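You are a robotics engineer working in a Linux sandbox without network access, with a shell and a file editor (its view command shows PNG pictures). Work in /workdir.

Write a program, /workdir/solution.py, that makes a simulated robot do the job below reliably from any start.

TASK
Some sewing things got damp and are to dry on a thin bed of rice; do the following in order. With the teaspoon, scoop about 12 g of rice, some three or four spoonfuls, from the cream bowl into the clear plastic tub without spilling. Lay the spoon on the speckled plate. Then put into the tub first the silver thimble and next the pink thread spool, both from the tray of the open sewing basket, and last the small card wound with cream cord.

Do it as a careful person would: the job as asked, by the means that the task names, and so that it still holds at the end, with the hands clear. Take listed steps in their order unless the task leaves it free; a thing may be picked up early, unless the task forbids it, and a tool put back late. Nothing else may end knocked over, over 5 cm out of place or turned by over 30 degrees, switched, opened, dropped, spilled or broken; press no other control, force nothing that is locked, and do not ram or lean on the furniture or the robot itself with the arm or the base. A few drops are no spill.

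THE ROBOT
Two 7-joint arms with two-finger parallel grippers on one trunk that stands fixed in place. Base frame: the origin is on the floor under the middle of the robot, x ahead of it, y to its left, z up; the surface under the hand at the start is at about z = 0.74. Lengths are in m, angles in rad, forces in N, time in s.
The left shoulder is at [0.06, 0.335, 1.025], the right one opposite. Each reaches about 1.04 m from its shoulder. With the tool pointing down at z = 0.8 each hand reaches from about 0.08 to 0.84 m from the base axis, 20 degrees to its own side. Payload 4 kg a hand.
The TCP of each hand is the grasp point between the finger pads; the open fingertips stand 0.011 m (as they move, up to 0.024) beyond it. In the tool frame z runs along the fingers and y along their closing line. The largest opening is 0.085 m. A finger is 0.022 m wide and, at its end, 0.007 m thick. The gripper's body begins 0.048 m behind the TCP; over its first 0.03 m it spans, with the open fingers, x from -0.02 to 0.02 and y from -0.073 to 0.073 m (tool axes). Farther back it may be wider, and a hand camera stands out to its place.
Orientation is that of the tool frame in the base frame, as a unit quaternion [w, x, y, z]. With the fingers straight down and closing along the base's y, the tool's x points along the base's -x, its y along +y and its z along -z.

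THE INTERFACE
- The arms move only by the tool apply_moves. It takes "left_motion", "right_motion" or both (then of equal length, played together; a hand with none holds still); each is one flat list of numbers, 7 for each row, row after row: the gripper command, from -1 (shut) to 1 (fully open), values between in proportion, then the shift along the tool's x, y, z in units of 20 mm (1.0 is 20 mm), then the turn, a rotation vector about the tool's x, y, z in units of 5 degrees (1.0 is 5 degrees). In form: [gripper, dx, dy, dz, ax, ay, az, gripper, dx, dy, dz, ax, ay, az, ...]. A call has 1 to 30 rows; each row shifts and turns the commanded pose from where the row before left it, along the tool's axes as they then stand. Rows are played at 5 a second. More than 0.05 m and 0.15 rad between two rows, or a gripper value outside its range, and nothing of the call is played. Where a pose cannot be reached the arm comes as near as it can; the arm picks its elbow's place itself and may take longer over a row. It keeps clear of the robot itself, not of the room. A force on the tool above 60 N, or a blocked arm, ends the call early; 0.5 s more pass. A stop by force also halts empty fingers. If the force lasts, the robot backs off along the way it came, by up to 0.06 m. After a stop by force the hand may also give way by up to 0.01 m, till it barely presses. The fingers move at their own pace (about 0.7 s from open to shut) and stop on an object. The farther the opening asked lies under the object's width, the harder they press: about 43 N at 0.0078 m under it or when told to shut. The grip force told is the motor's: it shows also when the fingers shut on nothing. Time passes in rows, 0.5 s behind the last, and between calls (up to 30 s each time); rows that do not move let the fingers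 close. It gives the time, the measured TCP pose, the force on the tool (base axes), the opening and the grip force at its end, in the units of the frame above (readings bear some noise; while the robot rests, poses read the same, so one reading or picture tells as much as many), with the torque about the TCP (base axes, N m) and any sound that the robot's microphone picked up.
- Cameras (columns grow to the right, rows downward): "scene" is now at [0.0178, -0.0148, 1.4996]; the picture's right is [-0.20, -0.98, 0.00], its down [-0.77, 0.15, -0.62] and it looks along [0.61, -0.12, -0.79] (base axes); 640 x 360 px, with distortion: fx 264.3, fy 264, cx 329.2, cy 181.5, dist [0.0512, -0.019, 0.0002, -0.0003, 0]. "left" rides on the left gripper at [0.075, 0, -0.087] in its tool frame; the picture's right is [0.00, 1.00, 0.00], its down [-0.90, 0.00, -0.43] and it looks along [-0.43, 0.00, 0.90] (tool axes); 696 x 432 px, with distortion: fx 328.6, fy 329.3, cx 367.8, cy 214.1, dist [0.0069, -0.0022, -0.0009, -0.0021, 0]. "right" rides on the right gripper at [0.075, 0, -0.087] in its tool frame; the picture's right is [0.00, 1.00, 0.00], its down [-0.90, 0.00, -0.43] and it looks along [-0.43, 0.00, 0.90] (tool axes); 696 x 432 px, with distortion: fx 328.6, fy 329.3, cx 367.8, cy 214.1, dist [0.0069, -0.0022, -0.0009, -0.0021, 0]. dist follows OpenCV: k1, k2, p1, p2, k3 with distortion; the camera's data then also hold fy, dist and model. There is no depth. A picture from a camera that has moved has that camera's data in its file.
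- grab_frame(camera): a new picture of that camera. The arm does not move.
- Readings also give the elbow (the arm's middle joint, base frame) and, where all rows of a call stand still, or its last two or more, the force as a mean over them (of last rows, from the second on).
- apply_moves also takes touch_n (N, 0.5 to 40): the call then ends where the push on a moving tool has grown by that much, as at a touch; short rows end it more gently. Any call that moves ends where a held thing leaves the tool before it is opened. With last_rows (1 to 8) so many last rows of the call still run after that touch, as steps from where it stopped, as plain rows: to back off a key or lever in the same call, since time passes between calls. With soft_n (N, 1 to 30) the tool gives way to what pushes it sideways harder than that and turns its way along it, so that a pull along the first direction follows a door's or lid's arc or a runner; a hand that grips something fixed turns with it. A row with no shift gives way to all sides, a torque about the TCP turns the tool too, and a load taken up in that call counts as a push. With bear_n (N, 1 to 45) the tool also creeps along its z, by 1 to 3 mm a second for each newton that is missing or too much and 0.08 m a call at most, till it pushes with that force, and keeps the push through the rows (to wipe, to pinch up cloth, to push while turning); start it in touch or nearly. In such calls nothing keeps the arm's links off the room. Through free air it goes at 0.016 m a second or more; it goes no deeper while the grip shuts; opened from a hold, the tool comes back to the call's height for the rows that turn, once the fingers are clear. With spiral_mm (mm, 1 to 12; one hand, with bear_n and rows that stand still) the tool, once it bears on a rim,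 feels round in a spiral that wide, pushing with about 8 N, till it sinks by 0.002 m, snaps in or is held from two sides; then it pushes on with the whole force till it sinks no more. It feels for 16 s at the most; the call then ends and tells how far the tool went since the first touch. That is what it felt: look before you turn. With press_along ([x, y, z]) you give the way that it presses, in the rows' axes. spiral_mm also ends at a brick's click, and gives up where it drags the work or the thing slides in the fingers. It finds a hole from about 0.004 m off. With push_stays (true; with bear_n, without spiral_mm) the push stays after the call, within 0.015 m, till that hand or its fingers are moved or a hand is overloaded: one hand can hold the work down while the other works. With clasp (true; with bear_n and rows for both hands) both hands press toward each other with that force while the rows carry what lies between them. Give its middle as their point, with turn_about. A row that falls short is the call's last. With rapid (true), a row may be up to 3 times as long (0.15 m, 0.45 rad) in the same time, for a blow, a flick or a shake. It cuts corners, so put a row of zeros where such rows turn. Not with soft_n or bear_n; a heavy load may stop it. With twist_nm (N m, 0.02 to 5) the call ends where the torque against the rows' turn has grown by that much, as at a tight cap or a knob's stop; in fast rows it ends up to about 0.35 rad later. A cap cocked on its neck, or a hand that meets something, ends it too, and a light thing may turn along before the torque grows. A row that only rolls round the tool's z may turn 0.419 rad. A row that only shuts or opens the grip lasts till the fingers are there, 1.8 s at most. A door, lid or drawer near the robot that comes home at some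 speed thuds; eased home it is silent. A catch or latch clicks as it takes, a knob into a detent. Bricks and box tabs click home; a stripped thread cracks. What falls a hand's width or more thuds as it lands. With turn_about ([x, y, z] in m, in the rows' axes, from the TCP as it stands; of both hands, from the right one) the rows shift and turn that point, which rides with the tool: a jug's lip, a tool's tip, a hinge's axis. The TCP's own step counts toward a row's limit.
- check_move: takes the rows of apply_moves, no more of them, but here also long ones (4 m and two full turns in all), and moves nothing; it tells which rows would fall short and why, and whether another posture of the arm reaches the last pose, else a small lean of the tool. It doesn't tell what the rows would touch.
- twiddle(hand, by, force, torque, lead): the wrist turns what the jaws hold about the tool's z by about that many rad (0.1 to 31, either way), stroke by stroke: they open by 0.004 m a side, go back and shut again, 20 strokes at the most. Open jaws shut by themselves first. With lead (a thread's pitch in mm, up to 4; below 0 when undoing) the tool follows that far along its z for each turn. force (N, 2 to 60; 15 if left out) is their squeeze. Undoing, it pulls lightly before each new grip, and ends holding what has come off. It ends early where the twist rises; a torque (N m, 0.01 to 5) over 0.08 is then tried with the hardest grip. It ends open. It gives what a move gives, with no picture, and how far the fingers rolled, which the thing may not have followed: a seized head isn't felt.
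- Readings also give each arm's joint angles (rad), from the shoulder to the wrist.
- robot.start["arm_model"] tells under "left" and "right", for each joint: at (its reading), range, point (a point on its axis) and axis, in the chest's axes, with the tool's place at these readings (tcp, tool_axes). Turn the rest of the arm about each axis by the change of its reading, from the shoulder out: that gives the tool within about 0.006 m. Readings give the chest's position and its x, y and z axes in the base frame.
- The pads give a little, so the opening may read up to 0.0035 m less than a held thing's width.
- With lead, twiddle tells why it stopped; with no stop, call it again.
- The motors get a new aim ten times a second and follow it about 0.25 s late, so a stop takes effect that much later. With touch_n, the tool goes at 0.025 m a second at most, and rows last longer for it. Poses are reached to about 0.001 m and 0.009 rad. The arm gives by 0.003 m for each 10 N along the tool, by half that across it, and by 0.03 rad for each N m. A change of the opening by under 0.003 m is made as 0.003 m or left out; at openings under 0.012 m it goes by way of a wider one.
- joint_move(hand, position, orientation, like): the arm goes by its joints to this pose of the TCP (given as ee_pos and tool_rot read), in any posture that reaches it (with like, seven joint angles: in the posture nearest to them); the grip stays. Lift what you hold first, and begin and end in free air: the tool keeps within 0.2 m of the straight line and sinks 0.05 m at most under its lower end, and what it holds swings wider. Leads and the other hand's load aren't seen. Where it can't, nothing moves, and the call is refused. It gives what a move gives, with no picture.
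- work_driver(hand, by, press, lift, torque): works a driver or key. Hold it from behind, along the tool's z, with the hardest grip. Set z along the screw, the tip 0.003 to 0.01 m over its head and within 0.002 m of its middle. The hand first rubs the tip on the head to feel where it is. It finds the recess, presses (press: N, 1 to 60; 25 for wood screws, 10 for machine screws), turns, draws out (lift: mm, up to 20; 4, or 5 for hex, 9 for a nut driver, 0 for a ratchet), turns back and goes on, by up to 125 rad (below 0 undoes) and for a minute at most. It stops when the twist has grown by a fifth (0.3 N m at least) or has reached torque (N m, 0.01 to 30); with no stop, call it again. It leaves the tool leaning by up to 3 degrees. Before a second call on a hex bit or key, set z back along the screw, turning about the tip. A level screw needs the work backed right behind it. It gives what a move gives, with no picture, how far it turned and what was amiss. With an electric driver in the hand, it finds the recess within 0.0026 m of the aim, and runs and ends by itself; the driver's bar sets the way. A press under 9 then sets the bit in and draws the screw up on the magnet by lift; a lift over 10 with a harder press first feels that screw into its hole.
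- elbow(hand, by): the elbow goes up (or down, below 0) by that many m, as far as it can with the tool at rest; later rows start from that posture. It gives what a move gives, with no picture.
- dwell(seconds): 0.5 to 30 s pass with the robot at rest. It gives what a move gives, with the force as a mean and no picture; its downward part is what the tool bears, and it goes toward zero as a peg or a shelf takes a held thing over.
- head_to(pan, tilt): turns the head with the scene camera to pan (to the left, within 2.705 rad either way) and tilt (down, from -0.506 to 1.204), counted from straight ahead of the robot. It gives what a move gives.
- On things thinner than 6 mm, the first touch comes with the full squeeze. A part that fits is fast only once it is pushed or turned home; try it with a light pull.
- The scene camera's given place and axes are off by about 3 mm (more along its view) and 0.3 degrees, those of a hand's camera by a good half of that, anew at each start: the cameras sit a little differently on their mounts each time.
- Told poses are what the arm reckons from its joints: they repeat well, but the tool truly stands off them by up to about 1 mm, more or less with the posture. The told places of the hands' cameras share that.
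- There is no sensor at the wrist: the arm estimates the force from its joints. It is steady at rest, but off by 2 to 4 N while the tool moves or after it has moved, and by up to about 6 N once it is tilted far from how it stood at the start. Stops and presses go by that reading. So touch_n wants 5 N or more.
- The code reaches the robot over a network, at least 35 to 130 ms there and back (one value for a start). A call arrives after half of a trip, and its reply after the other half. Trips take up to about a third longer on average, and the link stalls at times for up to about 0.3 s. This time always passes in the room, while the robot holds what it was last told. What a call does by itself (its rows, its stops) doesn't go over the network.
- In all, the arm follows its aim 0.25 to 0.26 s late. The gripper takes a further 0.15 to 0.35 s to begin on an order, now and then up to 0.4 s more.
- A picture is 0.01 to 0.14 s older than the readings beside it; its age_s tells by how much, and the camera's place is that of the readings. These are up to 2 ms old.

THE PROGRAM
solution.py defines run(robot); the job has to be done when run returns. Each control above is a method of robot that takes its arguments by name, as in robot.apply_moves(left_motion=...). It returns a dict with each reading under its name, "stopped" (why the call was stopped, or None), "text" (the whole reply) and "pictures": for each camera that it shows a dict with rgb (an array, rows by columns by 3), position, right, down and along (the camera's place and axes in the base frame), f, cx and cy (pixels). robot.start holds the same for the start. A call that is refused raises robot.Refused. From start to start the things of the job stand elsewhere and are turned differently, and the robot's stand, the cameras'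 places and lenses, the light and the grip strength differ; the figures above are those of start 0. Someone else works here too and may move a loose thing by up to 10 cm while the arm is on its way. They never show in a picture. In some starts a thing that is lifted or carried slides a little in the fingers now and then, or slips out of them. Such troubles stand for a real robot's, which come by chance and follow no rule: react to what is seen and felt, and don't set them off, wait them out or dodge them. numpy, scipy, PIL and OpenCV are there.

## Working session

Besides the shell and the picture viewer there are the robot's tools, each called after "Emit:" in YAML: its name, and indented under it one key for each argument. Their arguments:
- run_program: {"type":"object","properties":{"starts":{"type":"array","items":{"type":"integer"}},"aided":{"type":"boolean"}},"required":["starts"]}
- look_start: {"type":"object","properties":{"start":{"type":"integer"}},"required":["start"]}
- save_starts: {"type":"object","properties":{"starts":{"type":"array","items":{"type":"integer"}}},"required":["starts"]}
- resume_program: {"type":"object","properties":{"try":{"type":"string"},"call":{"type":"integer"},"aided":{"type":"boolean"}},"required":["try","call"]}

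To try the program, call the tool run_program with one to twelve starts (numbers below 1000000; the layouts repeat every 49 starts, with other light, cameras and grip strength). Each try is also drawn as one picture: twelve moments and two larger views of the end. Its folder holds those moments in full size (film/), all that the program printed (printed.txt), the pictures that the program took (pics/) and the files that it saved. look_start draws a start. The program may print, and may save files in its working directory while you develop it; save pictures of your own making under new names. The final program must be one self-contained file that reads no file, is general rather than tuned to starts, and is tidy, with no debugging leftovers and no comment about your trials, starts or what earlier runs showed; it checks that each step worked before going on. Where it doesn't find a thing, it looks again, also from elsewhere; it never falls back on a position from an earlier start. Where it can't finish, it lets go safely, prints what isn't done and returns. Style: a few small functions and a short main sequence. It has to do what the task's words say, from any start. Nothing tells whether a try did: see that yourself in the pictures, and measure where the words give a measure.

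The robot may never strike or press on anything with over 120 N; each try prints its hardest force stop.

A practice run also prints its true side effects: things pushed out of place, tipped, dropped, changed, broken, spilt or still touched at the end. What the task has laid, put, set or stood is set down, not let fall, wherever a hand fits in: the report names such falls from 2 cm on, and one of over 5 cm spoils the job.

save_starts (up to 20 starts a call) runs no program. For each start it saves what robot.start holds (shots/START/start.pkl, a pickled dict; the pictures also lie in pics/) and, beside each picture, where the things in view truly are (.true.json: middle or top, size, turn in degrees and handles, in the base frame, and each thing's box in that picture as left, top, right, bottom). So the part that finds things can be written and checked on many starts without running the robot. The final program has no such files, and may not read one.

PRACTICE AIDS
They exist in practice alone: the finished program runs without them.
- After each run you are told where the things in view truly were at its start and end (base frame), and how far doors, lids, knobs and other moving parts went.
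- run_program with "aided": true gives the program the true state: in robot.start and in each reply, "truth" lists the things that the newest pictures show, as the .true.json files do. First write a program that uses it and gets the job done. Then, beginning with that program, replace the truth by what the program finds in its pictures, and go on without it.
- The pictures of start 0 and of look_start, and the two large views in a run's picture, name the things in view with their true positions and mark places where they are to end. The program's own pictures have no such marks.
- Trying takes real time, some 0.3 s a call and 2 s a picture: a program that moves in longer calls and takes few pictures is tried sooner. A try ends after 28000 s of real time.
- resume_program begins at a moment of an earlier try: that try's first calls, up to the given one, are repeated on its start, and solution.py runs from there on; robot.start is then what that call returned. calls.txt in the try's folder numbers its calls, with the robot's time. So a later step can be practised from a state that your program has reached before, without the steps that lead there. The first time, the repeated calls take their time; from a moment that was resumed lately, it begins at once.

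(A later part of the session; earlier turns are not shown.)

```bash
cd /workdir; cat dev/p4_room.py dev/p5_arm.py
```

```text
# ---------------------------------------------------------------- where the things are

def is_pink(pictures, pose):
    """Whether the spool's thread, seen from the side, is pink against its white end."""
    tints = []
    for picture in pictures:
        x, y, z = picture["position"] - pose[:3, 3]
        side = [(0.0125 * np.cos(a), 0.0125 * np.sin(a), height)
                for a in np.arctan2(y, x) + np.linspace(-0.5, 0.5, 7) for height in (0.006, 0.009, 0.012, 0.015)]
        thread, end = colour(picture, pose[:3, 3] + side), colour(picture, apply(pose, ring(0.009, 0.03)))
        if np.hypot(x, y) > 0.25 * z and len(thread) and len(end):
            tints.append((np.median(thread, 0) - np.median(end, 0)) @ (1, -2, 1))
    return bool(tints) and np.median(tints) > 0.04


def rice_cover(picture, tub):
    """Which square millimetres of the tub's floor are covered with rice: grains are lighter than it, their gaps darker."""
    inside = np.hypot(*(np.abs(np.mgrid[-32:33, -52:53]) - [[[21]], [[41]]]).clip(0)) < 11
    light = sample(picture, "light", lattice(tub, 52, 0.001, 0.004)[20:-20])
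    rough = cv2.blur(np.abs(cv2.Laplacian(light, -1)), (7, 7))
    light -= np.median(light[inside & (rough <= np.percentile(rough[inside], 15))])
    grains = inside & ((light > max(0.4 * np.percentile(light[inside], 97), 0.06)) | (light < -0.08))
    return inside & (cv2.morphologyEx(np.uint8(grains), cv2.MORPH_CLOSE, np.ones((3, 3))) > 0)


def spoon_slide(picture, place, cell=0.0004):
    """How far the held spoon's bowl is from where it would be with the spoon at place."""
    outline = marks(SPOON_OUTLINE[6:-6] - (0, 0, TIP[2]), edge=1)
    place = place @ frame((0, 0, TIP[2]))
    field, eye = edge_field([picture], lattice(place, 300, cell), 0.05), apply(inverse(place), picture["position"])
    shifts = np.mgrid[-30:31, -4:5, -20:21].reshape(3, -1).T / 1000
    rays = outline[:, :3] + shifts[:, None] - eye
    cells = np.float32((eye[:2] - rays[..., :2] * eye[2] / rays[..., 2:]) / cell + 300)[..., ::-1]
    wanted = turned_marks(outline, 0, cell)[1]
    fits = sum(cv2.remap(field[k], cells, None, cv2.INTER_LINEAR) @ wanted[k] for k in (2, 3))
    return np.linalg.norm(shifts[fits.argmax()])


class Room:
    """What is known of the table: the places of the things, and the clutter besides them."""

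    def __init__(self):
        self.places, self.clutter, self.overview = {}, np.zeros((0, 3)), []
        self.lost = set()       # things whose place is only where to start looking
        self.extent = np.array([[np.inf] * 3, [-np.inf] * 3])      # of all that was seen to stand on the table
        self.spoonfuls = 0

    def settle(self, name, pose):
        """Notes the thing's place; what stands there is no clutter."""
        self.places[name] = pose
        self.lost.discard(name)
        body, points = apply(pose, BODIES[name])[:, :2], self.clutter
        self.extent[:, :2] = np.minimum(self.extent[0, :2], body.min(0)), np.maximum(self.extent[1, :2], body.max(0))
        if name == "tray":
            own = KDTree(body).query(points[:, :2])[0] < 0.015
            own |= (np.abs(apply(inverse(pose), points)) < (0.12, 0.08, 0.015)).all(1)
        else:
            own = np.linalg.norm(points[:, :2] - pose[:2, 3], axis=1) < np.linalg.norm(body - pose[:2, 3], axis=1).max() + 0.015
        self.clutter = points[~own]

    def lose(self, name, near):
        self.places[name] = frame(near)
        self.lost.add(name)

    def confirm(self, name, picture):
        """Whether the thing is about where it was; notes its exact place."""
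        fit, pose = refine([picture], SHAPES[name], self.places[name], 0.008, in_view=0.4)
        if fit > SHAPES[name]["least"]:
            self.settle(name, pose)
        return fit > SHAPES[name]["least"]

    def find(self, name, pictures, guess, reach):
        """Whether the thing is within reach of guess; notes its place."""
        for fit, pose in search(pictures, SHAPES[name], frame(guess), reach):
            if fit > SHAPES[name]["least"] and (name != "spool" or is_pink(pictures, pose)):
                turned = SHAPES[name]["period"] == 180 and heading(pose) > 90
                self.settle(name, pose @ frame(yaw=180 * turned))
                return True
        return False

    def cloud(self, *ignored):
        known = set(self.places) - self.lost - set(ignored)
        return np.concatenate([self.clutter, *(apply(self.places[name], BODIES[name]) for name in known)])

    def free_spots(self, size, near, ignored):
        """Middles of bare patches of table of that size, the roomiest and those nearest to near first."""
        points = lattice(frame((0.55, -0.15, TABLE)), 250, 0.002)
        field = edge_field(self.overview, points, 0.1)
        bare = (cv2.blur(field[4], (3, 3)) < 0.15) & (field[5] > 0.5) & ((points > self.extent[0]) & (points < self.extent[1]))[..., :2].all(2)
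        roomy = cv2.distanceTransform(np.pad(bare, 1).astype(np.uint8), cv2.DIST_L2, 5)[1:-1, 1:-1] * 0.002 > size
        spots = points[::10, ::10][roomy[::10, ::10]]
        space = KDTree(self.cloud(ignored)[:, :2]).query(spots[:, :2])[0]
        merit = np.minimum(space, size + 0.07) - 0.2 * np.linalg.norm(spots[:, :2] - near[:2], axis=1)
        return spots[np.argsort(-merit)]


def hand_boxes(opening, load):
    """Boxes (low corner, high corner) round the hand's half with positive y and what it holds."""
    inner, tip = opening / 2, tip_depth(opening)
    finger = [(-0.011, inner, tip - 0.05, 0.011, inner + out, tip - back)
              for out, back in ((0.008, 0), (0.014, 0.024), (0.02, 0.031), (0.026, 0.038))]
    rest = [(-0.02, 0, -0.11, 0.02, inner + 0.032, tip - 0.045), (-0.02, 0, -0.105, 0.02, 0.064 + inner / 4, -0.06),
            (-0.038, 0, -0.14, 0.038, 0.045, -0.065), (0, 0, -0.14, 0.094, 0.02, -0.083), (-0.05, 0, -0.36, 0.075, 0.05, -0.14)]
    return np.r_[finger, rest, np.c_[load, load][load[:, 1] >= 0]]


def clearance(pose, boxes, cloud, most=0.03):
    """The distance between the hand at that pose and the cloud."""
    points = apply(inverse(pose), cloud)
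    points[:, 1] = np.abs(points[:, 1])
    near = points[((points > boxes[:, :3].min(0) - most) & (points < boxes[:, 3:].max(0) + most)).all(1), None]
    outside = np.maximum(boxes[:, :3] - near, near - boxes[:, 3:]).clip(0)
    return np.sqrt((outside ** 2).sum(2).min(initial=most ** 2))


# ---------------------------------------------------------------- an arm

class Arm:
    def __init__(self, robot, side, room):
        self.robot, self.side, self.room = robot, side, room
        self.command, self.picture = 1.0, None
        self.held = self.grip = None        # name of the held thing, the hand's pose in that thing's frame
        self.note(robot.start)

    def note(self, reply):
        self.pose = frame(reply[self.side + "_ee_pos"])
        self.pose[:3, :3] = Rotation.from_quat(np.roll(reply[self.side + "_tool_rot"], -1)).as_matrix()
        self.opening, self.elbow = reply[self.side + "_finger_gap"], reply[self.side + "_elbow"]

    def unfold(self, goal):
        """Goes by the joints to goal, in the posture that the arm works in."""
        self.follow([raised(self.pose, max(1.11 - self.pose[2, 3], 0))])
        turn = np.roll(Rotation.from_matrix(goal[:3, :3]).as_quat(), 1)
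        self.note(self.robot.joint_move(hand=self.side, position=goal[:3, 3].tolist(), orientation=turn.tolist(), like=POSTURES[self.side]))

    def look(self):
        self.picture = prepared(self.robot.grab_frame(camera=self.side)["pictures"][self.side], self.pose, self.opening)
        return self.picture

    def rows(self, poses, step, turn):
        rows, last = [], self.pose
        for pose in poses:
            spin = turn_between(last, pose)
            count = int(max(gap_between(last, pose) / step, np.linalg.norm(spin) / turn)) + 1
            shift = (pose[:3, 3] - last[:3, 3]) / count
            rows += [[self.command, *(shift @ blend(last, pose, k / count)[:3, :3] / 0.02), *np.degrees(spin / count) / 5]
                     for k in range(count)]
            last = pose
        return np.array(rows)

    def play(self, rows, **stops):
        """Whether the rows ran to their end."""
        for first in range(0, len(rows), 30):
            reply = self.robot.apply_moves(**{self.side + "_motion": rows[first:first + 30].ravel().tolist()}, **stops)
            self.note(reply)
            if self.held and self.opening < 0.003:
                self.room.lose(self.held, (*(self.pose @ inverse(self.grip))[:2, 3], TABLE))
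                name, self.held = self.held, None
                raise Trouble(f"the {name} slipped out")
            if reply["stopped"]:
                return False
        return True

    def follow(self, poses, step=0.04, turn=0.13):
        if not self.play(self.rows(poses, step, turn)) or gap_between(self.pose, poses[-1]) > 0.008:
            raise Trouble(f"the {self.side} arm was held up")

    def feel(self, goal):
        """Moves towards goal until it touches something."""
        self.play(self.rows([goal], 0.004, 0.05), touch_n=6)

    def fingers(self, opening):
        self.command, self.held = float(np.clip(opening / 0.0425 - 1, -1, 1)), None
        self.play(np.array([[self.command, 0, 0, 0, 0, 0, 0]]))

    def boxes(self):
        return hand_boxes(self.opening, apply(inverse(self.grip), BODIES[self.held]) if self.held else np.zeros((0, 3)))

    def in_reach(self, pose):
        """By the wrist's place, which also has to stay off the wall on the left."""
        wrist = apply(pose, (0, 0, -HAND_LENGTH))
        return 0.31 < np.linalg.norm(wrist - SHOULDERS[self.side]) < ARM_SPAN and wrist[1] < max(pose[1, 3], 0.36) + 0.003

    def sweep(self, a, b):
        """Poses from a to b, turning the way that the wrist allows."""
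        first, last = [wrap(np.degrees(np.arctan2(p[0, 1], -p[1, 1])), LEAST_YAW[self.side]) for p in (a, b)]
        count = int(max(gap_between(a, b) / 0.036, abs(last - first) / 14)) + 1
        return [pinned(frame(yaw=first + part * (last - first)) @ blend(frame(yaw=-first) @ a, frame(yaw=-last) @ b, part),
                       (0, 0, 0), blend(a, b, part)[:3, 3]) for part in np.arange(1, count + 1) / count]

    def route(self, goal):
        """The lowest way to goal that is clear of everything."""
        boxes, cloud, ends = self.boxes(), self.room.cloud(self.held), (self.pose, goal)

        def clear(poses):
            return all(map(self.in_reach, poses)) and all(clearance(pose, boxes, cloud) >= 0.025 for pose in poses)

        for height in np.arange(min(end[2, 3] for end in ends), 1.15, 0.025):
            a, b = [raised(end, max(height - end[2, 3], 0)) for end in ends]
            if min(clearance(end, boxes, cloud) for end in (a, b)) >= 0.025:
                straight = self.sweep(a, b)
                vias = (frame(detour) @ straight[len(straight) // 2] for detour in DETOURS)
                for way in itertools.chain([straight], (self.sweep(a, via) + self.sweep(via, b) for via in vias if clear([via]))):
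                    if clear(way[2::4]) and clear(way):
                        return [a, *way, goal]
        return None

    def passes_check(self, poses):
        poses = [poses[k] for k in sorted(set(np.linspace(0, len(poses) - 1, 28).round().astype(int)))]
        return "every row is in reach" in self.robot.check_move(**{self.side + "_motion": self.rows(poses, 9, 9).ravel().tolist()})

    def ranked(self, options, ignored, enough, least):
        """The options that are in reach: those with enough clearance in their order, then the others by their clearance."""
        boxes, cloud, tight = self.boxes(), self.room.cloud(self.held, ignored), []
        for option in options:
            if all(map(self.in_reach, option)):
                space = min(clearance(pose, boxes, cloud) for pose in option)
                if space >= enough:
                    yield option
                elif space >= least:
                    tight.append((space, option))
        yield from (option for _, option in sorted(tight, key=lambda pair: -pair[0]))

    def begin(self, options, ignored=None, enough=0.012, least=0.002, pace=1.0):
        """Goes to the start of the best option (a list of poses) that can be done, and returns that option."""
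        if self.elbow[1] > 0.38:
            self.note(self.robot.elbow(hand=self.side, by=0.1))
        for option in itertools.islice(self.ranked(options, ignored, enough, least), 12):
            way = self.route(option[0])
            if way and self.passes_check(way + option[1:]):
                self.follow(way, 0.04 * pace, 0.13 * pace)
                return option
        raise NoRoom(f"the {self.side} hand has no room")

    def go(self, goal):
        self.begin([[goal]])
```

```bash
cd /workdir; cat dev/p6_steps.py; cat dev/hook.py
```

```text
# ---------------------------------------------------------------- looking for things

STATIONS = {"left": (360, [(0.42, 0.33), (0.5, 0.24), (0.62, 0.26), (0.76, 0.26)]),
            "right": (90, [(0.38, -0.02), (0.6, -0.02), (0.6, -0.26), (0.38, -0.22), (0.42, -0.5)])}
RESTS = {"left": hand((0.6, 0.35, 1.09), 360, 15), "right": hand((0.55, -0.33, 1.02), 0, 15)}


def overhead(point, yaw):
    """The hand pose whose camera is at that point and looks straight down."""
    return pinned(hand((0, 0, 0), yaw, 25), LENS, point)


def yaws_near(yaw, step=15):
    return sorted(range(0, 360, step), key=lambda other: abs(wrap(other - yaw)))


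def rest(arm):
    if gap_between(arm.pose, RESTS[arm.side]) > 0.01:
        arm.go(RESTS[arm.side])


def tour(arm, shift=(0, 0)):
    """Pairs of pictures of the arm's side of the table."""
    yaw, stations = STATIONS[arm.side]
    poses = [overhead((*np.add(station, shift), 1.2), yaw) @ frame((0, side, 0)) for station in stations for side in (-0.02, 0.02)]
    if not arm.room.overview:
        arm.unfold(poses[0])
    pictures = []
    for pose in poses:
        arm.go(pose)
        pictures.append(arm.look())
    return pictures


def survey(left, right):
    """Finds the things of the job and the clutter round them, from other places too if need be."""
    room = left.room
    for shift in ((0, 0), (0.04, -0.04), (-0.03, -0.02)):
        basket = tour(left, shift)
        rest(left)
        table = tour(right, shift)
        room.places, room.overview, room.clutter = {}, (basket + table)[::2], clutter(basket + table)
        for name in ("bowl", "tub", "plate", "spoon", "card", "glass"):
            room.find(name, table[::2], (0.55, -0.2, TABLE), 0.42)
        if room.find("tray", basket[::2], (0.66, 0.3, TABLE + 0.07), 0.2):
            room.lose("thimble", room.places["tray"][:3, 3])
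            room.lose("spool", room.places["tray"][:3, 3])
        missing = set(BODIES) - set(room.places) - {"glass"}
        if not missing:
            return
    raise Trouble("not found: " + ", ".join(sorted(missing)))


def views(arm, point):
    """Pictures from three places round that point."""
    pictures = []
    for offset in ((-0.05, 0.06, 0), (-0.01, 0, 0), (-0.05, -0.06, 0)):
        with contextlib.suppress(NoRoom):
            options = [[overhead(apply(frame(point, yaw), offset), yaw)] for yaw in yaws_near(heading(arm.pose))]
            arm.begin(options, enough=0.025, least=0.02, pace=0.4 if arm.held else 1)
            pictures.append(arm.look())
    return pictures


def look_for(arm, name):
    """Searches round the thing's last place, from close by and then from higher up."""
    last = arm.room.places[name][:3, 3]
    for height, reach in ((0.24, 0.125), (0.36, 0.3)):
        if arm.room.find(name, views(arm, last + (0, 0, height)), last, reach):
            return
    raise Trouble(f"the {name} is not to be seen")


def approach(arm, name, options, **how):
    """Begins the best option (hand poses in the thing's frame), sees from there where the thing is, returns the poses."""
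    room, steady = arm.room, False
    if name in room.lost:
        look_for(arm, name)
    for _ in range(4):
        before = room.places[name]
        option = arm.begin([[before @ pose for pose in option] for option in options], **how)
        if room.confirm(name, arm.look()) or steady:
            return [room.places[name] @ inverse(before) @ pose for pose in option]
        look_for(arm, name)
        steady = gap_between(before, room.places[name]) < 0.005
    raise Trouble(f"the {name} could not be made out from close by")


def check_laid(arm, looks, place, reach):
    """Whether a thing with those looks lies within reach of place, seen from here or else from round about."""
    for pictures in (lambda: [arm.look()], lambda: views(arm, place + (0, 0, 0.22))):
        if search(pictures(), SHAPES[looks], frame(place), reach, count=4)[0][0] > SHAPES[looks]["least"]:
            return True
    return False


# ---------------------------------------------------------------- picking up and setting down

WIDTHS = {"spoon": 0.008, "thimble": 0.018, "spool": 0.029, "card": 0.06}
BITES = {"thimble": 0.01, "spool": 0.013, "card": 0.013}     # height of the fingertips over the thing's foot


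def grasp(name, yaw, lean, along=0.0):
    """A hand pose in the thing's frame."""
    height = BITES.get(name, 0.011 * abs(np.sin(np.radians(lean))) + 0.0007)
    return frame(yaw=yaw) @ pinned(hand((0, 0, 0), 0, lean), (0, 0, tip_depth(WIDTHS[name])), (along, 0, height))


def pick(arm, name, grasps, **how):
    arm.fingers(WIDTHS[name] + 0.014)
    options = [[raised(pose, 0.05), raised(pose, 0.02), pose] for pose in grasps]
    above, near, goal = approach(arm, name, options, ignored=name, **how)
    arm.follow([near])
    arm.feel(goal if name in BITES else raised(goal, -0.003))
    if gap_between(arm.pose, goal) < 0.005:
        arm.fingers(0)
    if abs(arm.opening - WIDTHS[name]) > 0.004:
        arm.fingers(WIDTHS[name] + 0.014)
        arm.follow([above])
        arm.room.lost.add(name)
        raise Trouble(f"the {name} was missed")
    arm.held, arm.grip = name, inverse(arm.room.places[name]) @ arm.pose
    if name in BITES:
        arm.grip = frame(yaw=-heading(arm.grip)) @ arm.grip
    arm.follow([above], step=0.015)


def landing(arm, place, height=0.06):
    return [raised(place @ arm.grip, rise) for rise in (height, 0.025, 0)]


def set_down(arm, poses, press=0.004):
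    """Lowers the held thing until it touches, lets go and draws back."""
    above, near, goal = poses
    arm.follow([near], step=0.015)
    arm.feel(raised(goal, -press))
    if arm.pose[2, 3] > goal[2, 3] + 0.015:
        arm.follow([above], step=0.015)
        raise Trouble(f"something is in the way of the {arm.held}")
    arm.room.places[arm.held] = goal @ inverse(arm.grip)
    arm.fingers(arm.opening + 0.007)
    arm.follow([raised(goal, 0.03)], step=0.01)
    arm.follow([above])


def put_on_table(arm, near, yaws):
    spots = arm.room.free_spots(0.075 if arm.held == "spoon" else 0.04, near, arm.held)
    set_down(arm, arm.begin((landing(arm, frame(spot, yaw), 0.04) for spot in spots for yaw in yaws), enough=0.025))


# ---------------------------------------------------------------- the rice

# The spoon's tip through the bowl: ahead of the bowl's middle, over the table, and how steeply it points down.
STROKE = [(0.03, 0.1, 0), (-0.03, 0.09, 58), (-0.03, 0.04, 60), (-0.025, 0.025, 58), (-0.015, 0.015, 52), (0, 0.014, 44),
          (0.02, 0.015, 38), (0.035, 0.019, 31.5), (0.045, 0.026, 26.5), (0.053, 0.036, 21), (0.056, 0.05, 14.5),
          (0.052, 0.07, 5), (0.04, 0.085, 0)]
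GRAMS_PER_MM2 = 0.00315


def spoon_at(arm, tip, turn):
    return pinned(turn, TIP, tip) @ arm.grip


def put_spoon_aside(arm):
    put_on_table(arm, arm.pose[:3, 3], (-30, -60, 0, 30))


def take_spoon(arm):
    """Gets hold of the spoon by its handle from behind; where there is no room for that, it is first moved into the open."""
    from_behind = grasp("spoon", 0, 25, -0.02)
    if not arm.held:
        try:
            pick(arm, "spoon", [from_behind], least=0.006)
        except NoRoom:
            pick(arm, "spoon", [grasp("spoon", yaw, lean, along * (1 if yaw == 0 else -1))
                                for along in (-0.015, 0.005, -0.035, -0.052) for lean in (10, 25, 0, -15, 35) for yaw in (0, 180)])
    if gap_between(arm.grip, from_behind) > 0.005 or np.linalg.norm(turn_between(arm.grip, from_behind)) > 0.05:
        put_spoon_aside(arm)
        pick(arm, "spoon", [from_behind], least=0.006)


def scoop(arm, heading_wanted, dip):
    """Fills the spoon; tilting it to the sides and forward by dip then leaves the loose grains in the bowl."""
    options = [[frame(yaw=yaw) @ spoon_at(arm, (x, 0, z), frame(pitch=pitch)) for x, z, pitch in STROKE]
               for yaw in yaws_near(heading_wanted)]
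    poses = approach(arm, "bowl", options, ignored="bowl")
    arm.follow(poses[1:3], step=0.02)
    level = poses[-1] @ inverse(arm.grip)
    shake = [level @ frame(pitch=pitch, roll=roll) @ arm.grip for pitch, roll in ((0, 10), (0, -10), (-5, 0), (dip, 0), (0, 0))]
    arm.follow(poses[3:] + shake, step=0.006, turn=0.05)


def tipping(arm, place, yaw, aside):
    """Hand poses in the tub's frame that tip the spoon out at that place, over its tip or somewhat aside of it."""
    tilts = ((0, 0.09), (10, 0.07), (25, 0.052), (45, 0.038), (68 + abs(aside) / 4, 0.033))
    return [spoon_at(arm, (*place, z), frame(yaw=yaw + aside, pitch=tilt) @ frame(yaw=-aside)) for tilt, z in tilts]


def pour(arm, place):
    yaws = yaws_near(heading(inverse(arm.room.places["tub"]) @ arm.pose))
    options = [tipping(arm, place, yaw, aside) for yaw in yaws for aside in (0, -25, 25, -45, 45)]
    poses = approach(arm, "tub", options, enough=0.007, pace=0.4)
    arm.follow(poses[1:], step=0.008, turn=0.07)
    arm.room.spoonfuls += 1
    arm.follow(poses[-2::-1])


def look_into_tub(arm):
    """A picture of the tub's floor, taken with the hand rolled so that the spoon does not hide it."""
    options = [[pinned(frame(yaw=yaw, roll=roll) @ hand((0, 0, 0), 0, 25), LENS, (0, 0, 0.24))]
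               for yaw in yaws_near(heading(arm.pose)) for roll in (25, -25)]
    approach(arm, "tub", options)
    return arm.picture


def fill_tub(arm):
    """Spoons rice onto the barest part of the tub's floor until there is enough."""
    room, along, grams = arm.room, -0.025, 0
    while room.spoonfuls < 7:
        if room.spoonfuls:
            picture = look_into_tub(arm)
            cover = rice_cover(picture, room.places["tub"])
            grams, along = cover.sum() * GRAMS_PER_MM2, (np.convolve(cover.sum(0), np.hanning(55), "valid").argmin() - 25) / 1000
            if room.spoonfuls >= 3 and grams > 10.8:
                return
            if arm.held and spoon_slide(picture, arm.pose @ inverse(arm.grip)) > 0.012:
                with contextlib.suppress(NoRoom):
                    put_spoon_aside(arm)
        take_spoon(arm)
        scoop(arm, (75 if along > 0 else -50) + heading(room.places["tub"]), 11 if grams < 8.6 else 22)
        pour(arm, (0.004, along))
    raise Trouble("there is too little rice in the tub")


def lay_spoon(arm):
    if not arm.held:
        take_spoon(arm)
    options = [landing(arm, frame((0, 0, 0.008), yaw), 0.11) for yaw in yaws_near(heading(arm.pose))]
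    set_down(arm, approach(arm, "plate", options, enough=0.01))
    if not check_laid(arm, "laid spoon", arm.room.places["spoon"][:3, 3], 0.04):
        print("The spoon was set down on the plate, but it cannot be made out there.")


# ---------------------------------------------------------------- the sewing things

SLOTS = {"thimble": (-0.018, 0.036), "spool": (0.021, 0.031), "card": (0.0, -0.016)}


def bring_over(left, name):
    """The right hand does not reach the tray, nor the left one the tub: the thing changes hands on the table."""
    if not left.held:
        pick(left, name, [grasp(name, yaw, lean) for lean in (0, 10, -10, 20, -20) for yaw in yaws_near(330)], enough=0.01)
    put_on_table(left, np.array([0.46, 0.08]), yaws_near(heading(left.pose), 30))


def put_in_tub(left, right, name):
    room = right.room
    if left.held or room.places[name][1, 3] > 0.16:
        rest(right)
        bring_over(left, name)
    rest(left)
    if not right.held:
        yaws = sorted((0, 180), key=lambda yaw: abs(wrap(yaw + heading(room.places[name])))) if name == "card" else yaws_near(0)
        pick(right, name, [grasp(name, yaw, 20, -0.008 * (name == "card")) for yaw in yaws])
    poses = approach(right, "tub", [landing(right, frame((*SLOTS[name], 0.009)), 0.09)], ignored="tub", least=0)
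    set_down(right, poses, press=0)
    if not check_laid(right, name, room.places[name][:3, 3], 0.02):
        print(f"The {name} was set down in the tub, but it cannot be made out there.")


# ---------------------------------------------------------------- the job

def attempt(robot, step, *arguments):
    """Whether the step worked, at the fifth try at the latest."""
    for _ in range(5):
        try:
            step(*arguments)
            return True
        except (Trouble, robot.Refused) as trouble:
            print(f"Trouble: {trouble}.")
    return False


def clear_hand(arm):
    if arm.held:
        put_on_table(arm, arm.pose[:3, 3], yaws_near(heading(arm.pose), 30))
    rest(arm)


def run(robot):
    room = Room()
    left, right = Arm(robot, "left", room), Arm(robot, "right", room)
    steps = [("finding the things", survey, left, right), ("rice into the tub", fill_tub, right),
             ("spoon onto the plate", lay_spoon, right), *((f"{name} into the tub", put_in_tub, left, right, name) for name in SLOTS)]
    while steps and attempt(robot, *steps[0][1:]):
        steps.pop(0)
    for arm in (left, right):
        attempt(robot, clear_hand, arm)
    if steps:
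        print("Not done: " + ", ".join(step[0] for step in steps) + ".")


# ======== practice hook
import pickle, traceback, time as _time
NAMES={'bowl':'cereal bowl','tub':'notions tub','plate':'plate','glass':'drinking glass','spoon':'teaspoon','card':'card of piping cord','spool':'thread spool','thimble':'thimble','tray':'notions tray'}
KNOWN={};COUNT=itertools.count();CLOCK=[0.0];LOG=open('log.txt','w')
def log(*a):
    print('%6.1f'%CLOCK[0],*a,file=LOG,flush=True)
def mm(v): return '('+' '.join('%.0f'%(1000*x) for x in v)+')'
OTHER=[]
def learn(truth):
    for t in truth or []:
        k=t['name']
        if k not in NAMES.values() and k not in('starch can','steam iron','elastic roll'): continue
        if k=='thread spool':
            if not OTHER or any(np.linalg.norm(np.array(t['centre'])-o)<0.015 for o in OTHER): continue
        old=KNOWN.get(k);KNOWN[k]=t
        held=[NAMES[a.held] for a in ARMS if a.held]
        if old and k not in held and (np.linalg.norm(np.array(t['centre'])-old['centre'])>0.003 or abs(old.get('tilt',0)-t.get('tilt',0))>5):
            log('MOVED',k,mm(old['centre']),'->',mm(t['centre']),'yaw',t.get('yaw'),'tilt',t.get('tilt'))
        if k in('cereal bowl','notions tub','drinking glass') and not OTHER:
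            off=np.array(t['centre'])-{'cereal bowl':(.59,-.2,0),'notions tub':(.77,-.18,0),'drinking glass':(.405,-.178,0)}[k];off[2]=0
            OTHER[:]=[off+(.65,.275,.825),off+(.605,.362,.825)]
ARMS=[];STACK=[]
_init=Arm.__init__
def __init__(s,*a): ARMS.append(s);_init(s,*a)
Arm.__init__=__init__
_note=Arm.note
def note(s,r):
    _note(s,r);CLOCK[0]=r['time']
    extra=[l[:90] for l in r['text'].split('\n') if l.startswith(('heard','stopped','the ')) ]
    log('  ',s.side[0],mm(s.pose[:3,3]),'yaw %.0f'%heading(s.pose),'gap',s.opening,'elb',mm(r[s.side+'_elbow']),'q',np.round(r[s.side+'_joint angles'],1).tolist(),extra or '')
Arm.note=note
import sys as _sys
def look(s):
    r=s.robot.grab_frame(camera=s.side);pic=r['pictures'][s.side];learn(r.get('truth'))
    tag='_'.join(STACK[-1]) if STACK else 'x';n=next(COUNT)
    pickle.dump(dict(pic=pic,truth=r.get('truth'),known=dict(KNOWN),pose=s.pose,opening=s.opening,tag=tag,places=dict(s.room.places),held=s.held,grip=s.grip),open('v%02d_%s.pkl'%(n,tag),'wb'))
    t=KNOWN.get(NAMES.get(s.held))
    if t:
        S=s.pose@inverse(s.grip);want=apply(S,(0,0,{'spoon':.007,'thimble':.0105,'spool':.015,'card':.015}[s.held]))
        log('INHAND',n,s.held,'off',mm((t['centre']-want)@S[:3,:3]),'tilt',t.get('tilt'),'vs %.0f'%np.degrees(np.arccos(min(1,S[2,2]))))
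    s.picture=prepared(pic,s.pose,s.opening);return s.picture
Arm.look=look
def err(room,name):
    t=KNOWN.get(NAMES[name])
    if not t or name not in room.places: return ''
    p=room.places[name];per=SHAPES[name]['period']
    return mm(p[:2,3]-t['centre'][:2])+(' %.0f'%((heading(p)-t['yaw']+(90 if name in('tub','tray') else 0)+per/2)%per-per/2) if per else '')
_confirm,_find=Room.confirm,Room.find
def confirm(s,name,picture):
    fit=refine([picture],SHAPES[name],s.places[name],.008,.4)[0];ok=_confirm(s,name,picture);log('CONFIRM',name,ok,'%.2f'%fit,err(s,name));return ok
def find(s,name,pictures,*a):
    t=_time.process_time();ok=_find(s,name,pictures,*a);log('FIND',name,ok,'%.2f'%quality(pictures,SHAPES[name],s.places[name],0) if ok else '',err(s,name),'cpu %.0f'%(_time.process_time()-t));return ok
Room.confirm,Room.find=confirm,find
_check=Arm.passes_check
def passes_check(s,p):
    ok=_check(s,p)
    if not ok: log('CHECKFAIL',mm(p[-1][:3,3]),'%.0f'%heading(p[-1]))
    return ok
Arm.passes_check=passes_check
def traced(name,quiet=False):
    f=globals()[name]
    def g(*a,**k):
        words=[x.replace(' ','') for x in a if isinstance(x,str)]
        if not quiet: log('>>',name,*words)
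        STACK.append([name]+words)
        try: r=f(*a,**k)
        except Trouble as e:
            if name in('pick',): log('TROUBLE',name,e)
            raise
        finally: STACK.pop()
        if isinstance(r,(float,bool)): log('<<',name,round(r,4))
        if name=='rice_cover': log('<< rice mm2',r.sum(),'g %.1f'%(r.sum()*GRAMS_PER_MM2))
        return r
    globals()[name]=g
for _n in ('survey','look_for','pick','scoop','pour','lay_spoon','put_in_tub','put_on_table'): traced(_n)
for _n in ('look_into_tub','check_laid','spoon_slide','rice_cover'): traced(_n,True)
def print(*a,file=None,**k):
    import builtins
    if file is None: log('PRINT',*a)
    else: builtins.print(*a,file=file,**k)
_run=run
def run(robot):
    learn(robot.start.get('truth'));learn(robot.start.get('truth'))
    try: _run(robot);log('END')
    except Exception as e:
        log('EXC',traceback.format_exc()[-500:])
        for a in ARMS:
            if a.command<0:
                try:
                    a.held=None;a.look();a.fingers(.085);a.follow(a.sweep(a.pose,overhead((*a.pose[:2,3],1.15),heading(a.pose))));a.look()
                except Exception as e: log('EXC2',e)
```

View /workdir/start0/pics/000_scene.png

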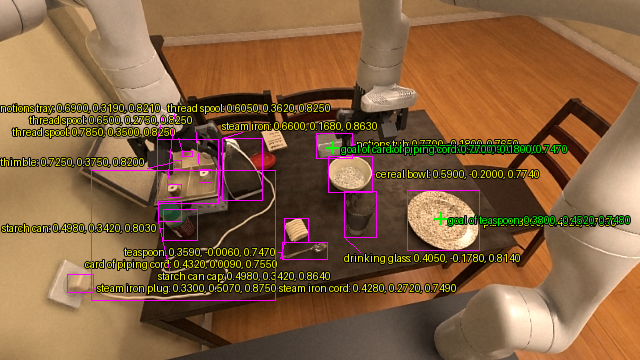

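```bash
cd /workdir; ls runs | tr '\n' ' '; echo; cat tools/sum.py tools/ev.sh tools/vp.py tools/sub.py dev/load.py dev/e6.py; cat dev/fake.py; python tools/sum.py 'runs/019*'
```

```text
004_start0 005_start0 006_start0 007_start0 008_start4 009_start1 009_start2 010_start10 010_start11 010_start12 010_start13 010_start14 010_start3 010_start32 010_start5 010_start6 010_start7 010_start8 010_start9 011_start15 011_start16 011_start6 011_start8 012_start1 012_start17 012_start18 012_start20 013_start18 013_start19 013_start20 013_start21 013_start28 013_start32 014_start19 015_start19 016_start21 017_start17 018_start28 019_start18 019_start20 019_start22 019_start23 019_start24 019_start25 019_start26 019_start27 019_start29 019_start30 019_start31 019_start32 
import sys,re,glob
for d in sorted(sum([glob.glob(a) for a in sys.argv[1:]],[])):
    out=[];last=None
    for l in open(d+'/log.txt'):
        t,_,r=l.strip().partition(' ');r=r.strip();m=None
        if r.startswith('<< rice'): m='g'+r.split()[-1]
        elif r.startswith('<< spoon_slide'): m='s%d'%(1000*float(r.split()[-1]))
        elif r.startswith('<< check_laid 0'): m='UNSEEN'
        elif r.startswith('PRINT'): m='[%d %s]'%(float(t),r[6:].replace('Trouble: the ','')[:28])
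        elif r.startswith('>> put_on_table'): m='aside'
        elif r.startswith('>> lay_spoon'): m='|'
        elif r.startswith('CONFIRM') and 'False' in r: m='?'+r.split()[1]+r.split()[3][1:]
        elif r.startswith('FIND') and 'False' in r: m='nofind:'+r.split()[1]
        elif r.startswith('CHECKFAIL'): m='cf'
        elif r.startswith('EXC'): m='EXC'
        elif 'heard' in r: m='thud'
        if m:
            if m==last: out[-1]+='+'
            else: out.append(m)
            last=m
    print(d.split('start')[1],' '.join(out)[:420])
# events of a run, without the plain moves
grep -vE "^ *[0-9.]+    [lr] .*\] $" $1/log.txt | sed -E 's/ elb .* q \[[^]]*\]//; s/: the force on the tool.*//' | cut -c1-${2:-150}
import sys,pickle,glob,cv2
sys.path.insert(0,'/workdir/tools')
from mont import mont
out,cols,scale=sys.argv[1],int(sys.argv[2]),float(sys.argv[3])
fs=sys.argv[4:]
mont([pickle.load(open(f,'rb'))['pic']['rgb'][...,::-1].copy() for f in fs],cols,out,scale,[f[-30:] for f in fs])
def sub(f,a,b):
    f='/workdir/dev/'+f;s=open(f).read();assert s.count(a)==1,(f,a,s.count(a));open(f,'w').write(s.replace(a,b))
def between(f,a,b,new):
    f='/workdir/dev/'+f;s=open(f).read();i=s.index(a);j=s.index(b,i) if b else len(s);open(f,'w').write(s[:i]+new+s[j:])
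import sys,pickle,glob,time,os
sys.path.insert(0,'/workdir/tools')
from mont import mont
for _p in sorted(glob.glob('/workdir/dev/p[0-9]_*.py')):
    exec(compile(open(_p).read(),_p,'exec'))
np.set_printoptions(precision=4,suppress=True,linewidth=170)
NAMES={'bowl':'cereal bowl','tub':'notions tub','plate':'plate','glass':'drinking glass','spoon':'teaspoon','card':'card of piping cord','spool':'thread spool','thimble':'thimble'}
def V(f):
    d=pickle.load(open(f,'rb'))
    p={k:(np.array(v) if isinstance(v,list) else v) for k,v in d['pic'].items()}
    p=prepared(p,d['pose'],d['opening']);p.update(known=d.get('known'),truth=d.get('truth'),pose=d['pose'],file=f,tag=d['tag'],opening=d['opening'])
    return p
def Vs(pat): return [V(f) for f in sorted(glob.glob(pat))]
def overlay(p,sh,pose,zoom=None):
    im=p['rgb'][...,::-1].astype(np.uint8).copy()
    uv=project(p,apply(pose,sh['marks'][sh['marks'][:,6]==0,:3]))
    if zoom:
        c=uv.mean(0);r=max(np.abs(uv-c).max()*1.5,20);s=zoom/2/r
        im=cv2.warpAffine(im,np.float32([[s,0,zoom/2-c[0]*s],[0,s,zoom/2-c[1]*s]]),(zoom,zoom),flags=cv2.INTER_CUBIC)
        uv=(uv-c)*s+zoom/2
    for u,v in uv[::2]:
        cv2.circle(im,(int(round(u)),int(round(v))),1 if zoom else 0,(0,255,0),-1)
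    return im


def run(robot):
    room=Room();arm=Arm(robot,'right',room)
    arm.fingers(.03)
    arm.follow([raised(arm.pose,1.0-arm.pose[2,3])])
    arm.follow(arm.sweep(arm.pose,hand((.72,-.17,1.0),90)))
    T=[t for t in robot.grab_frame(camera='right')['truth'] if t['name']=='notions tub'][0]['centre']
    x,y=T[0]-.041,T[1]
    arm.follow([hand((x,y,.84),90)]);arm.follow([hand((x,y,.79),90)],step=.01)
    arm.fingers(0)
    arm.follow([hand((x,y,.9),90)],step=.02)
    arm.follow([hand((.66,-.42,.98),90)],step=.03)
    P=arm.pose
    R=lambda a:pinned(frame(pitch=-a)@P,(0,0,0),P[:3,3]+(.16*a/130,0,.1*a/130))
    arm.play(arm.rows([R(40),R(80),R(110),R(135)],.04,.1))
    P=arm.pose
    arm.play(arm.rows([raised(P,.035),P]*4,.04,.1))
    cv2.imwrite('end.png',robot.grab_frame(camera='right')['pictures']['right']['rgb'][...,::-1])
exec(open('dev/load.py').read())
import json
if not os.path.exists('dev/clut.pkl'):
    pickle.dump(clutter(Vs('runs/011_start6/v*.pkl')),open('dev/clut.pkl','wb'))
CL=pickle.load(open('dev/clut.pkl','rb'))
def truth(k):
    T={}
    for c in ('scene','left','right'):
        for t in json.load(open(f'shots/{k}/pics/000_{c}.true.json'))['things']: T[t['name']]=t
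    return T
class Fake:
    def __init__(s,k):
        s.start=pickle.load(open(f'shots/{k}/start.pkl','rb'));s.r=dict(s.start);s.t=0;s.calls=0;s.pics=0;s.log=[];s.width=.008
    def apply_moves(s,touch_n=None,**m):
        (key,rows),=m.items();side=key[:-7];s.calls+=1
        P=frame(s.r[side+'_ee_pos']);P[:3,:3]=Rotation.from_quat(np.roll(s.r[side+'_tool_rot'],-1)).as_matrix()
        for row in np.reshape(rows,(-1,7)):
            assert np.linalg.norm(row[1:4])*.02<=.05 and np.radians(np.linalg.norm(row[4:])*5)<=.15
            D=frame(row[1:4]*.02);D[:3,:3]=Rotation.from_rotvec(np.radians(row[4:]*5)).as_matrix();P=P@D;s.t+=.2
        s.t+=.6
        s.r[side+'_ee_pos']=P[:3,3];s.r[side+'_tool_rot']=np.roll(Rotation.from_matrix(P[:3,:3]).as_quat(),1)
        s.r[side+'_finger_gap']=(row[0]+1)*.0425 if row[0]>-1 else s.width
        return dict(s.r,stopped=None)
    Refused=KeyboardInterrupt
    def elbow(s,**k): return dict(s.r)
    def check_move(s,**m): s.calls+=1;return {'every row is in reach':1}
def setup(k):
    rb=Fake(k);T=truth(k);room=Room()
    g=next(np.array(T[n]['centre'])-c for n,c in (('cereal bowl',(.59,-.2,0)),('drinking glass',(.405,-.178,0)),('notions tub',(.77,-.18,0))) if n in T);off=np.array([g[0],g[1],0])
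    for n,c in dict(bowl=(.59,-.2,TABLE),tub=(.77,-.18,TABLE),glass=(.405,-.178,TABLE),tray=(.69,.319,.81),thimble=(.725,.375,.81),spool=(.785,.35,.81)).items(): room.places[n]=frame(off+c)
    for n in ('plate','spoon','card'):
        t=T.get(NAMES[n]) or dict(centre=(.4,-.45),yaw=0)
        if NAMES[n] not in T: print('no',n)
        room.places[n]=frame((*t['centre'][:2],TABLE),0 if n=='plate' else t['yaw'])
    room.clutter=CL[CL[:,1]>.06]+off+(.05,0,0)
    for n,p in list(room.places.items()): room.settle(n,p)
    return rb,room
Room.confirm=lambda s,n,p:True
check_laid=lambda *a:True
spoon_slide=lambda *a:0
def rice_cover(p,t):
    c=np.zeros((65,105));n=room.spoonfuls
    for y in (-30,30,-5,12)[:n]: c[20:50,52+y-13:52+y+13]=1
    return c*(9 if n>3 else 1)
def _look(s): s.robot.pics+=1
Arm.look=_look
def _spots(self,size,near,ignored):
    spots=lattice(frame((0.52,-0.03,TABLE)),14,.02).reshape(-1,3)
    off=self.places['bowl'][:3,3]-(.59,-.2,TABLE)
    q=spots-off
    spots=spots[(q[:,0]>.23+size)&(q[:,1]<.2-np.clip(q[:,0]-.4,0,.2)*.7-size)]
    space = KDTree(self.cloud(ignored)[:, :2]).query(spots[:, :2])[0]
    merit = np.minimum(space, size + 0.07) - 0.2 * np.linalg.norm(spots[:, :2] - near[:2], axis=1)
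    return spots[np.argsort(-merit)][:8]
Room.free_spots=_spots
_pick=pick
def pick(arm,name,grasps,**how):
    arm.robot.width=WIDTHS[name];_pick(arm,name,grasps,**how)
    arm.robot.log.append('%s%s y%d l%d'%(arm.side[0],name[:3],heading(arm.pose),np.degrees(np.arcsin(arm.pose[2,0]))))
_route=Arm.route
def route(s,goal):
    w=_route(s,goal)
    if w and s.held: s.robot.log.append('^%d'%(100*(max(p[2,3] for p in w)-TABLE)))
    return w
Arm.route=route
_begin=Arm.begin
def begin(s,options,**k):
    o=_begin(s,options,**k)
    if len(o)==5:
        S=o[0]@inverse(s.grip);E=o[-1]@inverse(s.grip)
        s.robot.log.append('pour(%d,%d)'%(heading(S),np.degrees(np.arcsin(-E[2,1]))))
    return o
Arm.begin=begin
for k in eval(sys.argv[1]) if len(sys.argv)>1 else []:
    rb,room=setup(k);t=time.time()
    globals()['survey']=lambda l,r:(l.follow([RESTS['left']]),r.follow([overhead((.42,-.5,1.2),90)]))
    Room_=Room;globals()['Room']=lambda:room
    run(rb)
    globals()['Room']=Room_
    print(k,np.round(room.places['bowl'][:2,3],2),'%ds %dc %dp cpu%d'%(rb.t,rb.calls,rb.pics,time.time()-t),' '.join(rb.log),flush=True)
18 aside [97 spoon slipped out.] aside g0.0 s9 g0.0 s9 g0.0 s11 g0.0 s6 g0.0 s8 g0.0 s6 [355 Trouble: there is too little]+++ aside [372 Not done: rice into the tub,]
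20 aside [109 right hand has no room.] aside [128 right hand has no room.] aside [146 right hand has no room.] aside [165 right hand has no room.] aside [184 right hand has no room.] [189 Not done: rice into the tub,]
22 g4.8 s2 g8.1 s1 g11.9 | aside UNSEEN [278 The thimble was set down in ] aside
23 aside g5.5 s6 g10.3 s19 aside g12.2 | aside+
24 g6.1 s7 g10.4 s11 g11.2 | ?thimble.12 ?thimble.09 aside UNSEEN [281 The thimble was set down in ] aside
25 aside g5.2 s7 g8.9 s27 aside ?spoon.13 g10.9 | ?thimble.13 aside+
26 cf g4.7 s1 g7.2 s9 cf g11.3 | aside+ [334 Trouble: something is in the]
27 g4.6 s3 g7.8 s3 g11.5 | ?thimble.12 ?thimble.13 aside+
29 aside cf g4.8 s12 aside g7.7 s8 g9.6 s4 g12.1 | cf+++++++++++ [283 right hand has no room.] | cf+++++++++++ [283 right hand has no room.] | cf+++++++++++ [283 right hand has no room.] | cf+++++++++++ [283 right hand has no room.] | cf+++++++++++ [283 right hand has no room.] aside [308 Not done: spoon onto the pla]
30 g4.9 s2 g8.4 s4 g11.3 | aside [238 thimble slipped out.] ?thimble.07 aside
31 aside [115 spoon slipped out.] [132 spoon was missed.] nofind:spoon g4.7 s18 aside g8.8 s16 aside g11.9 | [326 left arm was held up.] aside+
32 aside [103 spoon slipped out.] g5.1 s14 aside g6.4 s8 g10.4 s18 aside ?spoon.13 g9.9 s2 g12.9 | aside ?thimble0.05 nofind:thimble+ [415 thimble is not to be seen.] ?thimble0.02 nofind:thimble+ [432 thimble is not to be seen.] ?thimble0.07 nofind:thimble+ [449 thimble is not to be seen.] ?thimble0.00 nofind:thimble+ [466 thimble is not to be seen.] ?thimble0.03 nofind:thimble+ [483 thimble is not to be seen.] [489 Not
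```

```bash
cd /workdir; for r in 019_start18 019_start31 019_start32 019_start30; do echo "== $r"; grep -B9 -m1 "slipped out" runs/$r/log.txt | sed -E 's/ elb .* q \[[^]]*\]//' | cut -c1-130; done; echo; grep -E "^ *[0-9.]+    r |>>" runs/019_start29/log.txt | sed -n '14,50p' | cut -c1-140
```

```text
== 019_start18
  80.9    r (440 -531 1091) yaw 90 gap 0.0221 
  85.2    r (396 -106 816) yaw 179 gap 0.0221 
  85.2 CONFIRM spoon True 0.40 (-2 2) 1
  86.4    r (396 -105 787) yaw 179 gap 0.0221 
  88.5    r (394 -104 766) yaw 180 gap 0.0221 ['stopped in row 6 (right hand): the force on the tool changed by as much as was ask
  89.7    r (394 -104 766) yaw 180 gap 0.0093 
  91.1    r (396 -104 817) yaw -180 gap 0.0093 
  91.1 >> put_on_table
  97.6    r (552 -374 931) yaw 10 gap 0.0 ['stopped in row 28 (right hand): the held thing left the tool; the commanded pose is no
  97.6 PRINT Trouble: the spoon slipped out.
== 019_start31
 108.0    r (564 -436 817) yaw -30 gap 0.022 
 108.0 MOVED teaspoon (437 -80 747) -> (590 -450 747) yaw -30.0 tilt 0
 108.0 CONFIRM spoon True 0.41 (-1 -0) 0
 109.1    r (562 -435 787) yaw -30 gap 0.022 
 110.8    r (562 -435 766) yaw -30 gap 0.022 
 112.4    r (562 -436 766) yaw -30 gap 0.0081 
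 113.7    r (563 -435 815) yaw -30 gap 0.0081 
 113.7 >> scoop
 115.2    r (549 -380 865) yaw -33 gap 0.0 ['stopped in row 4 (right hand): the held thing left the tool; the commanded pose is no
 115.2 PRINT Trouble: the spoon slipped out.
== 019_start32
  96.1    r (624 -355 817) yaw -30 gap 0.0224 
  96.1 MOVED teaspoon (478 -164 747) -> (646 -368 747) yaw -30.0 tilt 5
  96.1 CONFIRM spoon True 0.48 (-3 1) -2
  97.4    r (618 -352 787) yaw -32 gap 0.0224 
  99.1    r (617 -352 766) yaw -31 gap 0.0224 
 100.7    r (617 -353 767) yaw -32 gap 0.008 
 102.0    r (618 -351 814) yaw -31 gap 0.008 
 102.0 >> scoop
 103.4    r (608 -317 865) yaw -33 gap 0.0 ['stopped in row 4 (right hand): the held thing left the tool; the commanded pose is no
 103.4 PRINT Trouble: the spoon slipped out.
== 019_start30
 226.2    l (772 417 892) yaw 75 gap 0.0319 
 226.2 CONFIRM thimble True 0.20 (0 -0)
 227.1    l (774 416 865) yaw 75 gap 0.0319 
 228.9    l (772 417 841) yaw 75 gap 0.0319 
 230.3    l (772 417 841) yaw 75 gap 0.0168 
 231.7    l (773 416 892) yaw 75 gap 0.0168 
 231.7 >> put_on_table
 237.4    l (390 62 809) yaw 90 gap 0.0168 
 238.4    l (389 62 796) yaw 90 gap 0.0 ['stopped in row 1 (left hand): the held thing left the tool; the commanded pose is now th
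 238.4 PRINT Trouble: the thimble slipped out.

  54.3    r (441 -531 1090) yaw 90 gap 0.0851 elb (166 -510 1390) q [-1.0, 0.5, -0.5, 1.2, -0.1, 1.7, 2.1] 
  54.3 >> pick spoon
  76.9    r (441 -531 1090) yaw 90 gap 0.0216 elb (166 -510 1390) q [-1.0, 0.5, -0.5, 1.2, -0.1, 1.7, 2.1] 
  76.9 >> pick spoon
  77.7    r (441 -531 1090) yaw 90 gap 0.0216 elb (166 -510 1390) q [-1.0, 0.5, -0.5, 1.2, -0.1, 1.7, 2.1] 
  85.0    r (322 -95 948) yaw -30 gap 0.0216 elb (-40 -98 1362) q [-1.2, -0.6, -1.6, 2.0, -0.5, 1.0, -0.7] 
  88.3    r (253 -116 816) yaw -99 gap 0.0221 elb (37 -53 1341) q [-1.5, -0.7, -2.1, 2.2, -0.7, 0.8, -1.8] 
  89.6    r (250 -118 787) yaw -99 gap 0.0216 elb (50 -35 1325) q [-1.6, -0.8, -2.1, 2.2, -0.8, 0.8, -1.8] 
  91.7    r (250 -117 765) yaw -99 gap 0.0216 elb (66 -25 1315) q [-1.6, -0.8, -2.2, 2.2, -0.8, 0.7, -1.7] ['stopped in row 6 (right hand): 
  93.2    r (250 -117 766) yaw -99 gap 0.0076 elb (66 -25 1315) q [-1.6, -0.8, -2.2, 2.2, -0.8, 0.7, -1.7] 
  94.6    r (250 -118 816) yaw -99 gap 0.0076 elb (32 -53 1341) q [-1.5, -0.7, -2.1, 2.2, -0.7, 0.8, -1.8] 
  94.6 >> put_on_table
 102.9    r (507 -363 955) yaw 79 gap 0.0076 elb (260 -252 1387) q [-2.8, -0.5, -2.3, 1.6, -0.6, 1.2, 2.1] 
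 105.5    r (566 -420 804) yaw 120 gap 0.0076 elb (395 -289 1276) q [-3.1, -0.9, -2.5, 1.4, -0.7, 1.2, 2.9] 
 106.3    r (565 -421 791) yaw 120 gap 0.0076 elb (400 -290 1270) q [-3.1, -0.9, -2.5, 1.4, -0.7, 1.2, 2.9] 
 108.9    r (565 -421 766) yaw 120 gap 0.0076 elb (410 -285 1255) q [-3.1, -1.0, -2.4, 1.5, -0.8, 1.1, 2.9] ['stopped in row 8 (right hand):
 110.1    r (565 -421 766) yaw 120 gap 0.0143 elb (410 -285 1255) q [-3.1, -1.0, -2.4, 1.5, -0.8, 1.1, 2.9] 
 111.6    r (565 -420 796) yaw 120 gap 0.0143 elb (399 -284 1271) q [-3.1, -0.9, -2.4, 1.4, -0.7, 1.2, 2.9] 
 112.4    r (564 -422 806) yaw 120 gap 0.0143 elb (396 -284 1274) q [-3.1, -0.9, -2.4, 1.4, -0.7, 1.2, 2.9] 
 112.4 >> pick spoon
 113.6    r (564 -422 806) yaw 120 gap 0.0224 elb (396 -284 1274) q [-3.1, -0.9, -2.4, 1.4, -0.7, 1.2, 2.9] 
 120.0    r (555 -404 817) yaw -60 gap 0.0224 elb (323 -31 1160) q [-2.3, -1.2, -1.7, 1.9, -1.3, 1.0, -0.0] 
 121.3    r (558 -406 787) yaw -60 gap 0.0224 elb (334 -33 1142) q [-2.3, -1.3, -1.7, 1.9, -1.3, 0.9, -0.0] 
 123.2    r (558 -405 766) yaw -60 gap 0.0224 elb (337 -31 1130) q [-2.3, -1.3, -1.8, 1.9, -1.4, 0.9, 0.0] 
 124.8    r (559 -405 766) yaw -60 gap 0.0076 elb (337 -30 1129) q [-2.3, -1.3, -1.7, 1.9, -1.4, 0.9, -0.0] 
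 126.2    r (558 -406 815) yaw -60 gap 0.0076 elb (326 -33 1159) q [-2.3, -1.2, -1.7, 1.9, -1.3, 0.9, -0.0] 
 126.2 >> scoop
 129.3    r (490 -150 855) yaw -45 gap 0.0076 elb (109 67 1157) q [-1.7, -1.2, -1.5, 1.8, -1.1, 1.1, -0.4] 
 132.3    r (496 -152 876) yaw -45 gap 0.0076 elb (364 -132 1239) q [-2.6, -1.0, -2.1, 1.4, -1.0, 1.8, -0.2] 
 138.9    r (498 -155 841) yaw -46 gap 0.0076 elb (116 51 1196) q [-1.7, -1.1, -1.7, 1.9, -1.1, 0.9, -0.4] 
 144.3    r (499 -155 840) yaw -45 gap 0.0076 elb (121 53 1189) q [-1.8, -1.2, -1.7, 1.8, -1.0, 1.0, -0.5] 
 144.3 >> pour
 147.9    r (650 -134 845) yaw -45 gap 0.0076 elb (250 24 1151) q [-2.1, -1.3, -1.7, 1.3, -1.0, 1.1, -0.6] 
 152.8    r (682 -208 866) yaw -39 gap 0.0076 elb (460 -282 1149) q [-3.1, -1.3, -2.2, 0.9, -1.6, 1.9, -0.3] 
 155.8    r (654 -132 845) yaw -45 gap 0.0076 elb (253 32 1118) q [-2.1, -1.3, -1.6, 1.3, -1.1, 1.2, -0.6] 
 158.2    r (732 -124 880) yaw -56 gap 0.0076 elb (268 10 1161) q [-2.2, -1.2, -1.7, 1.4, -1.5, 0.9, -0.4] 
 158.2 >> put_on_table
```

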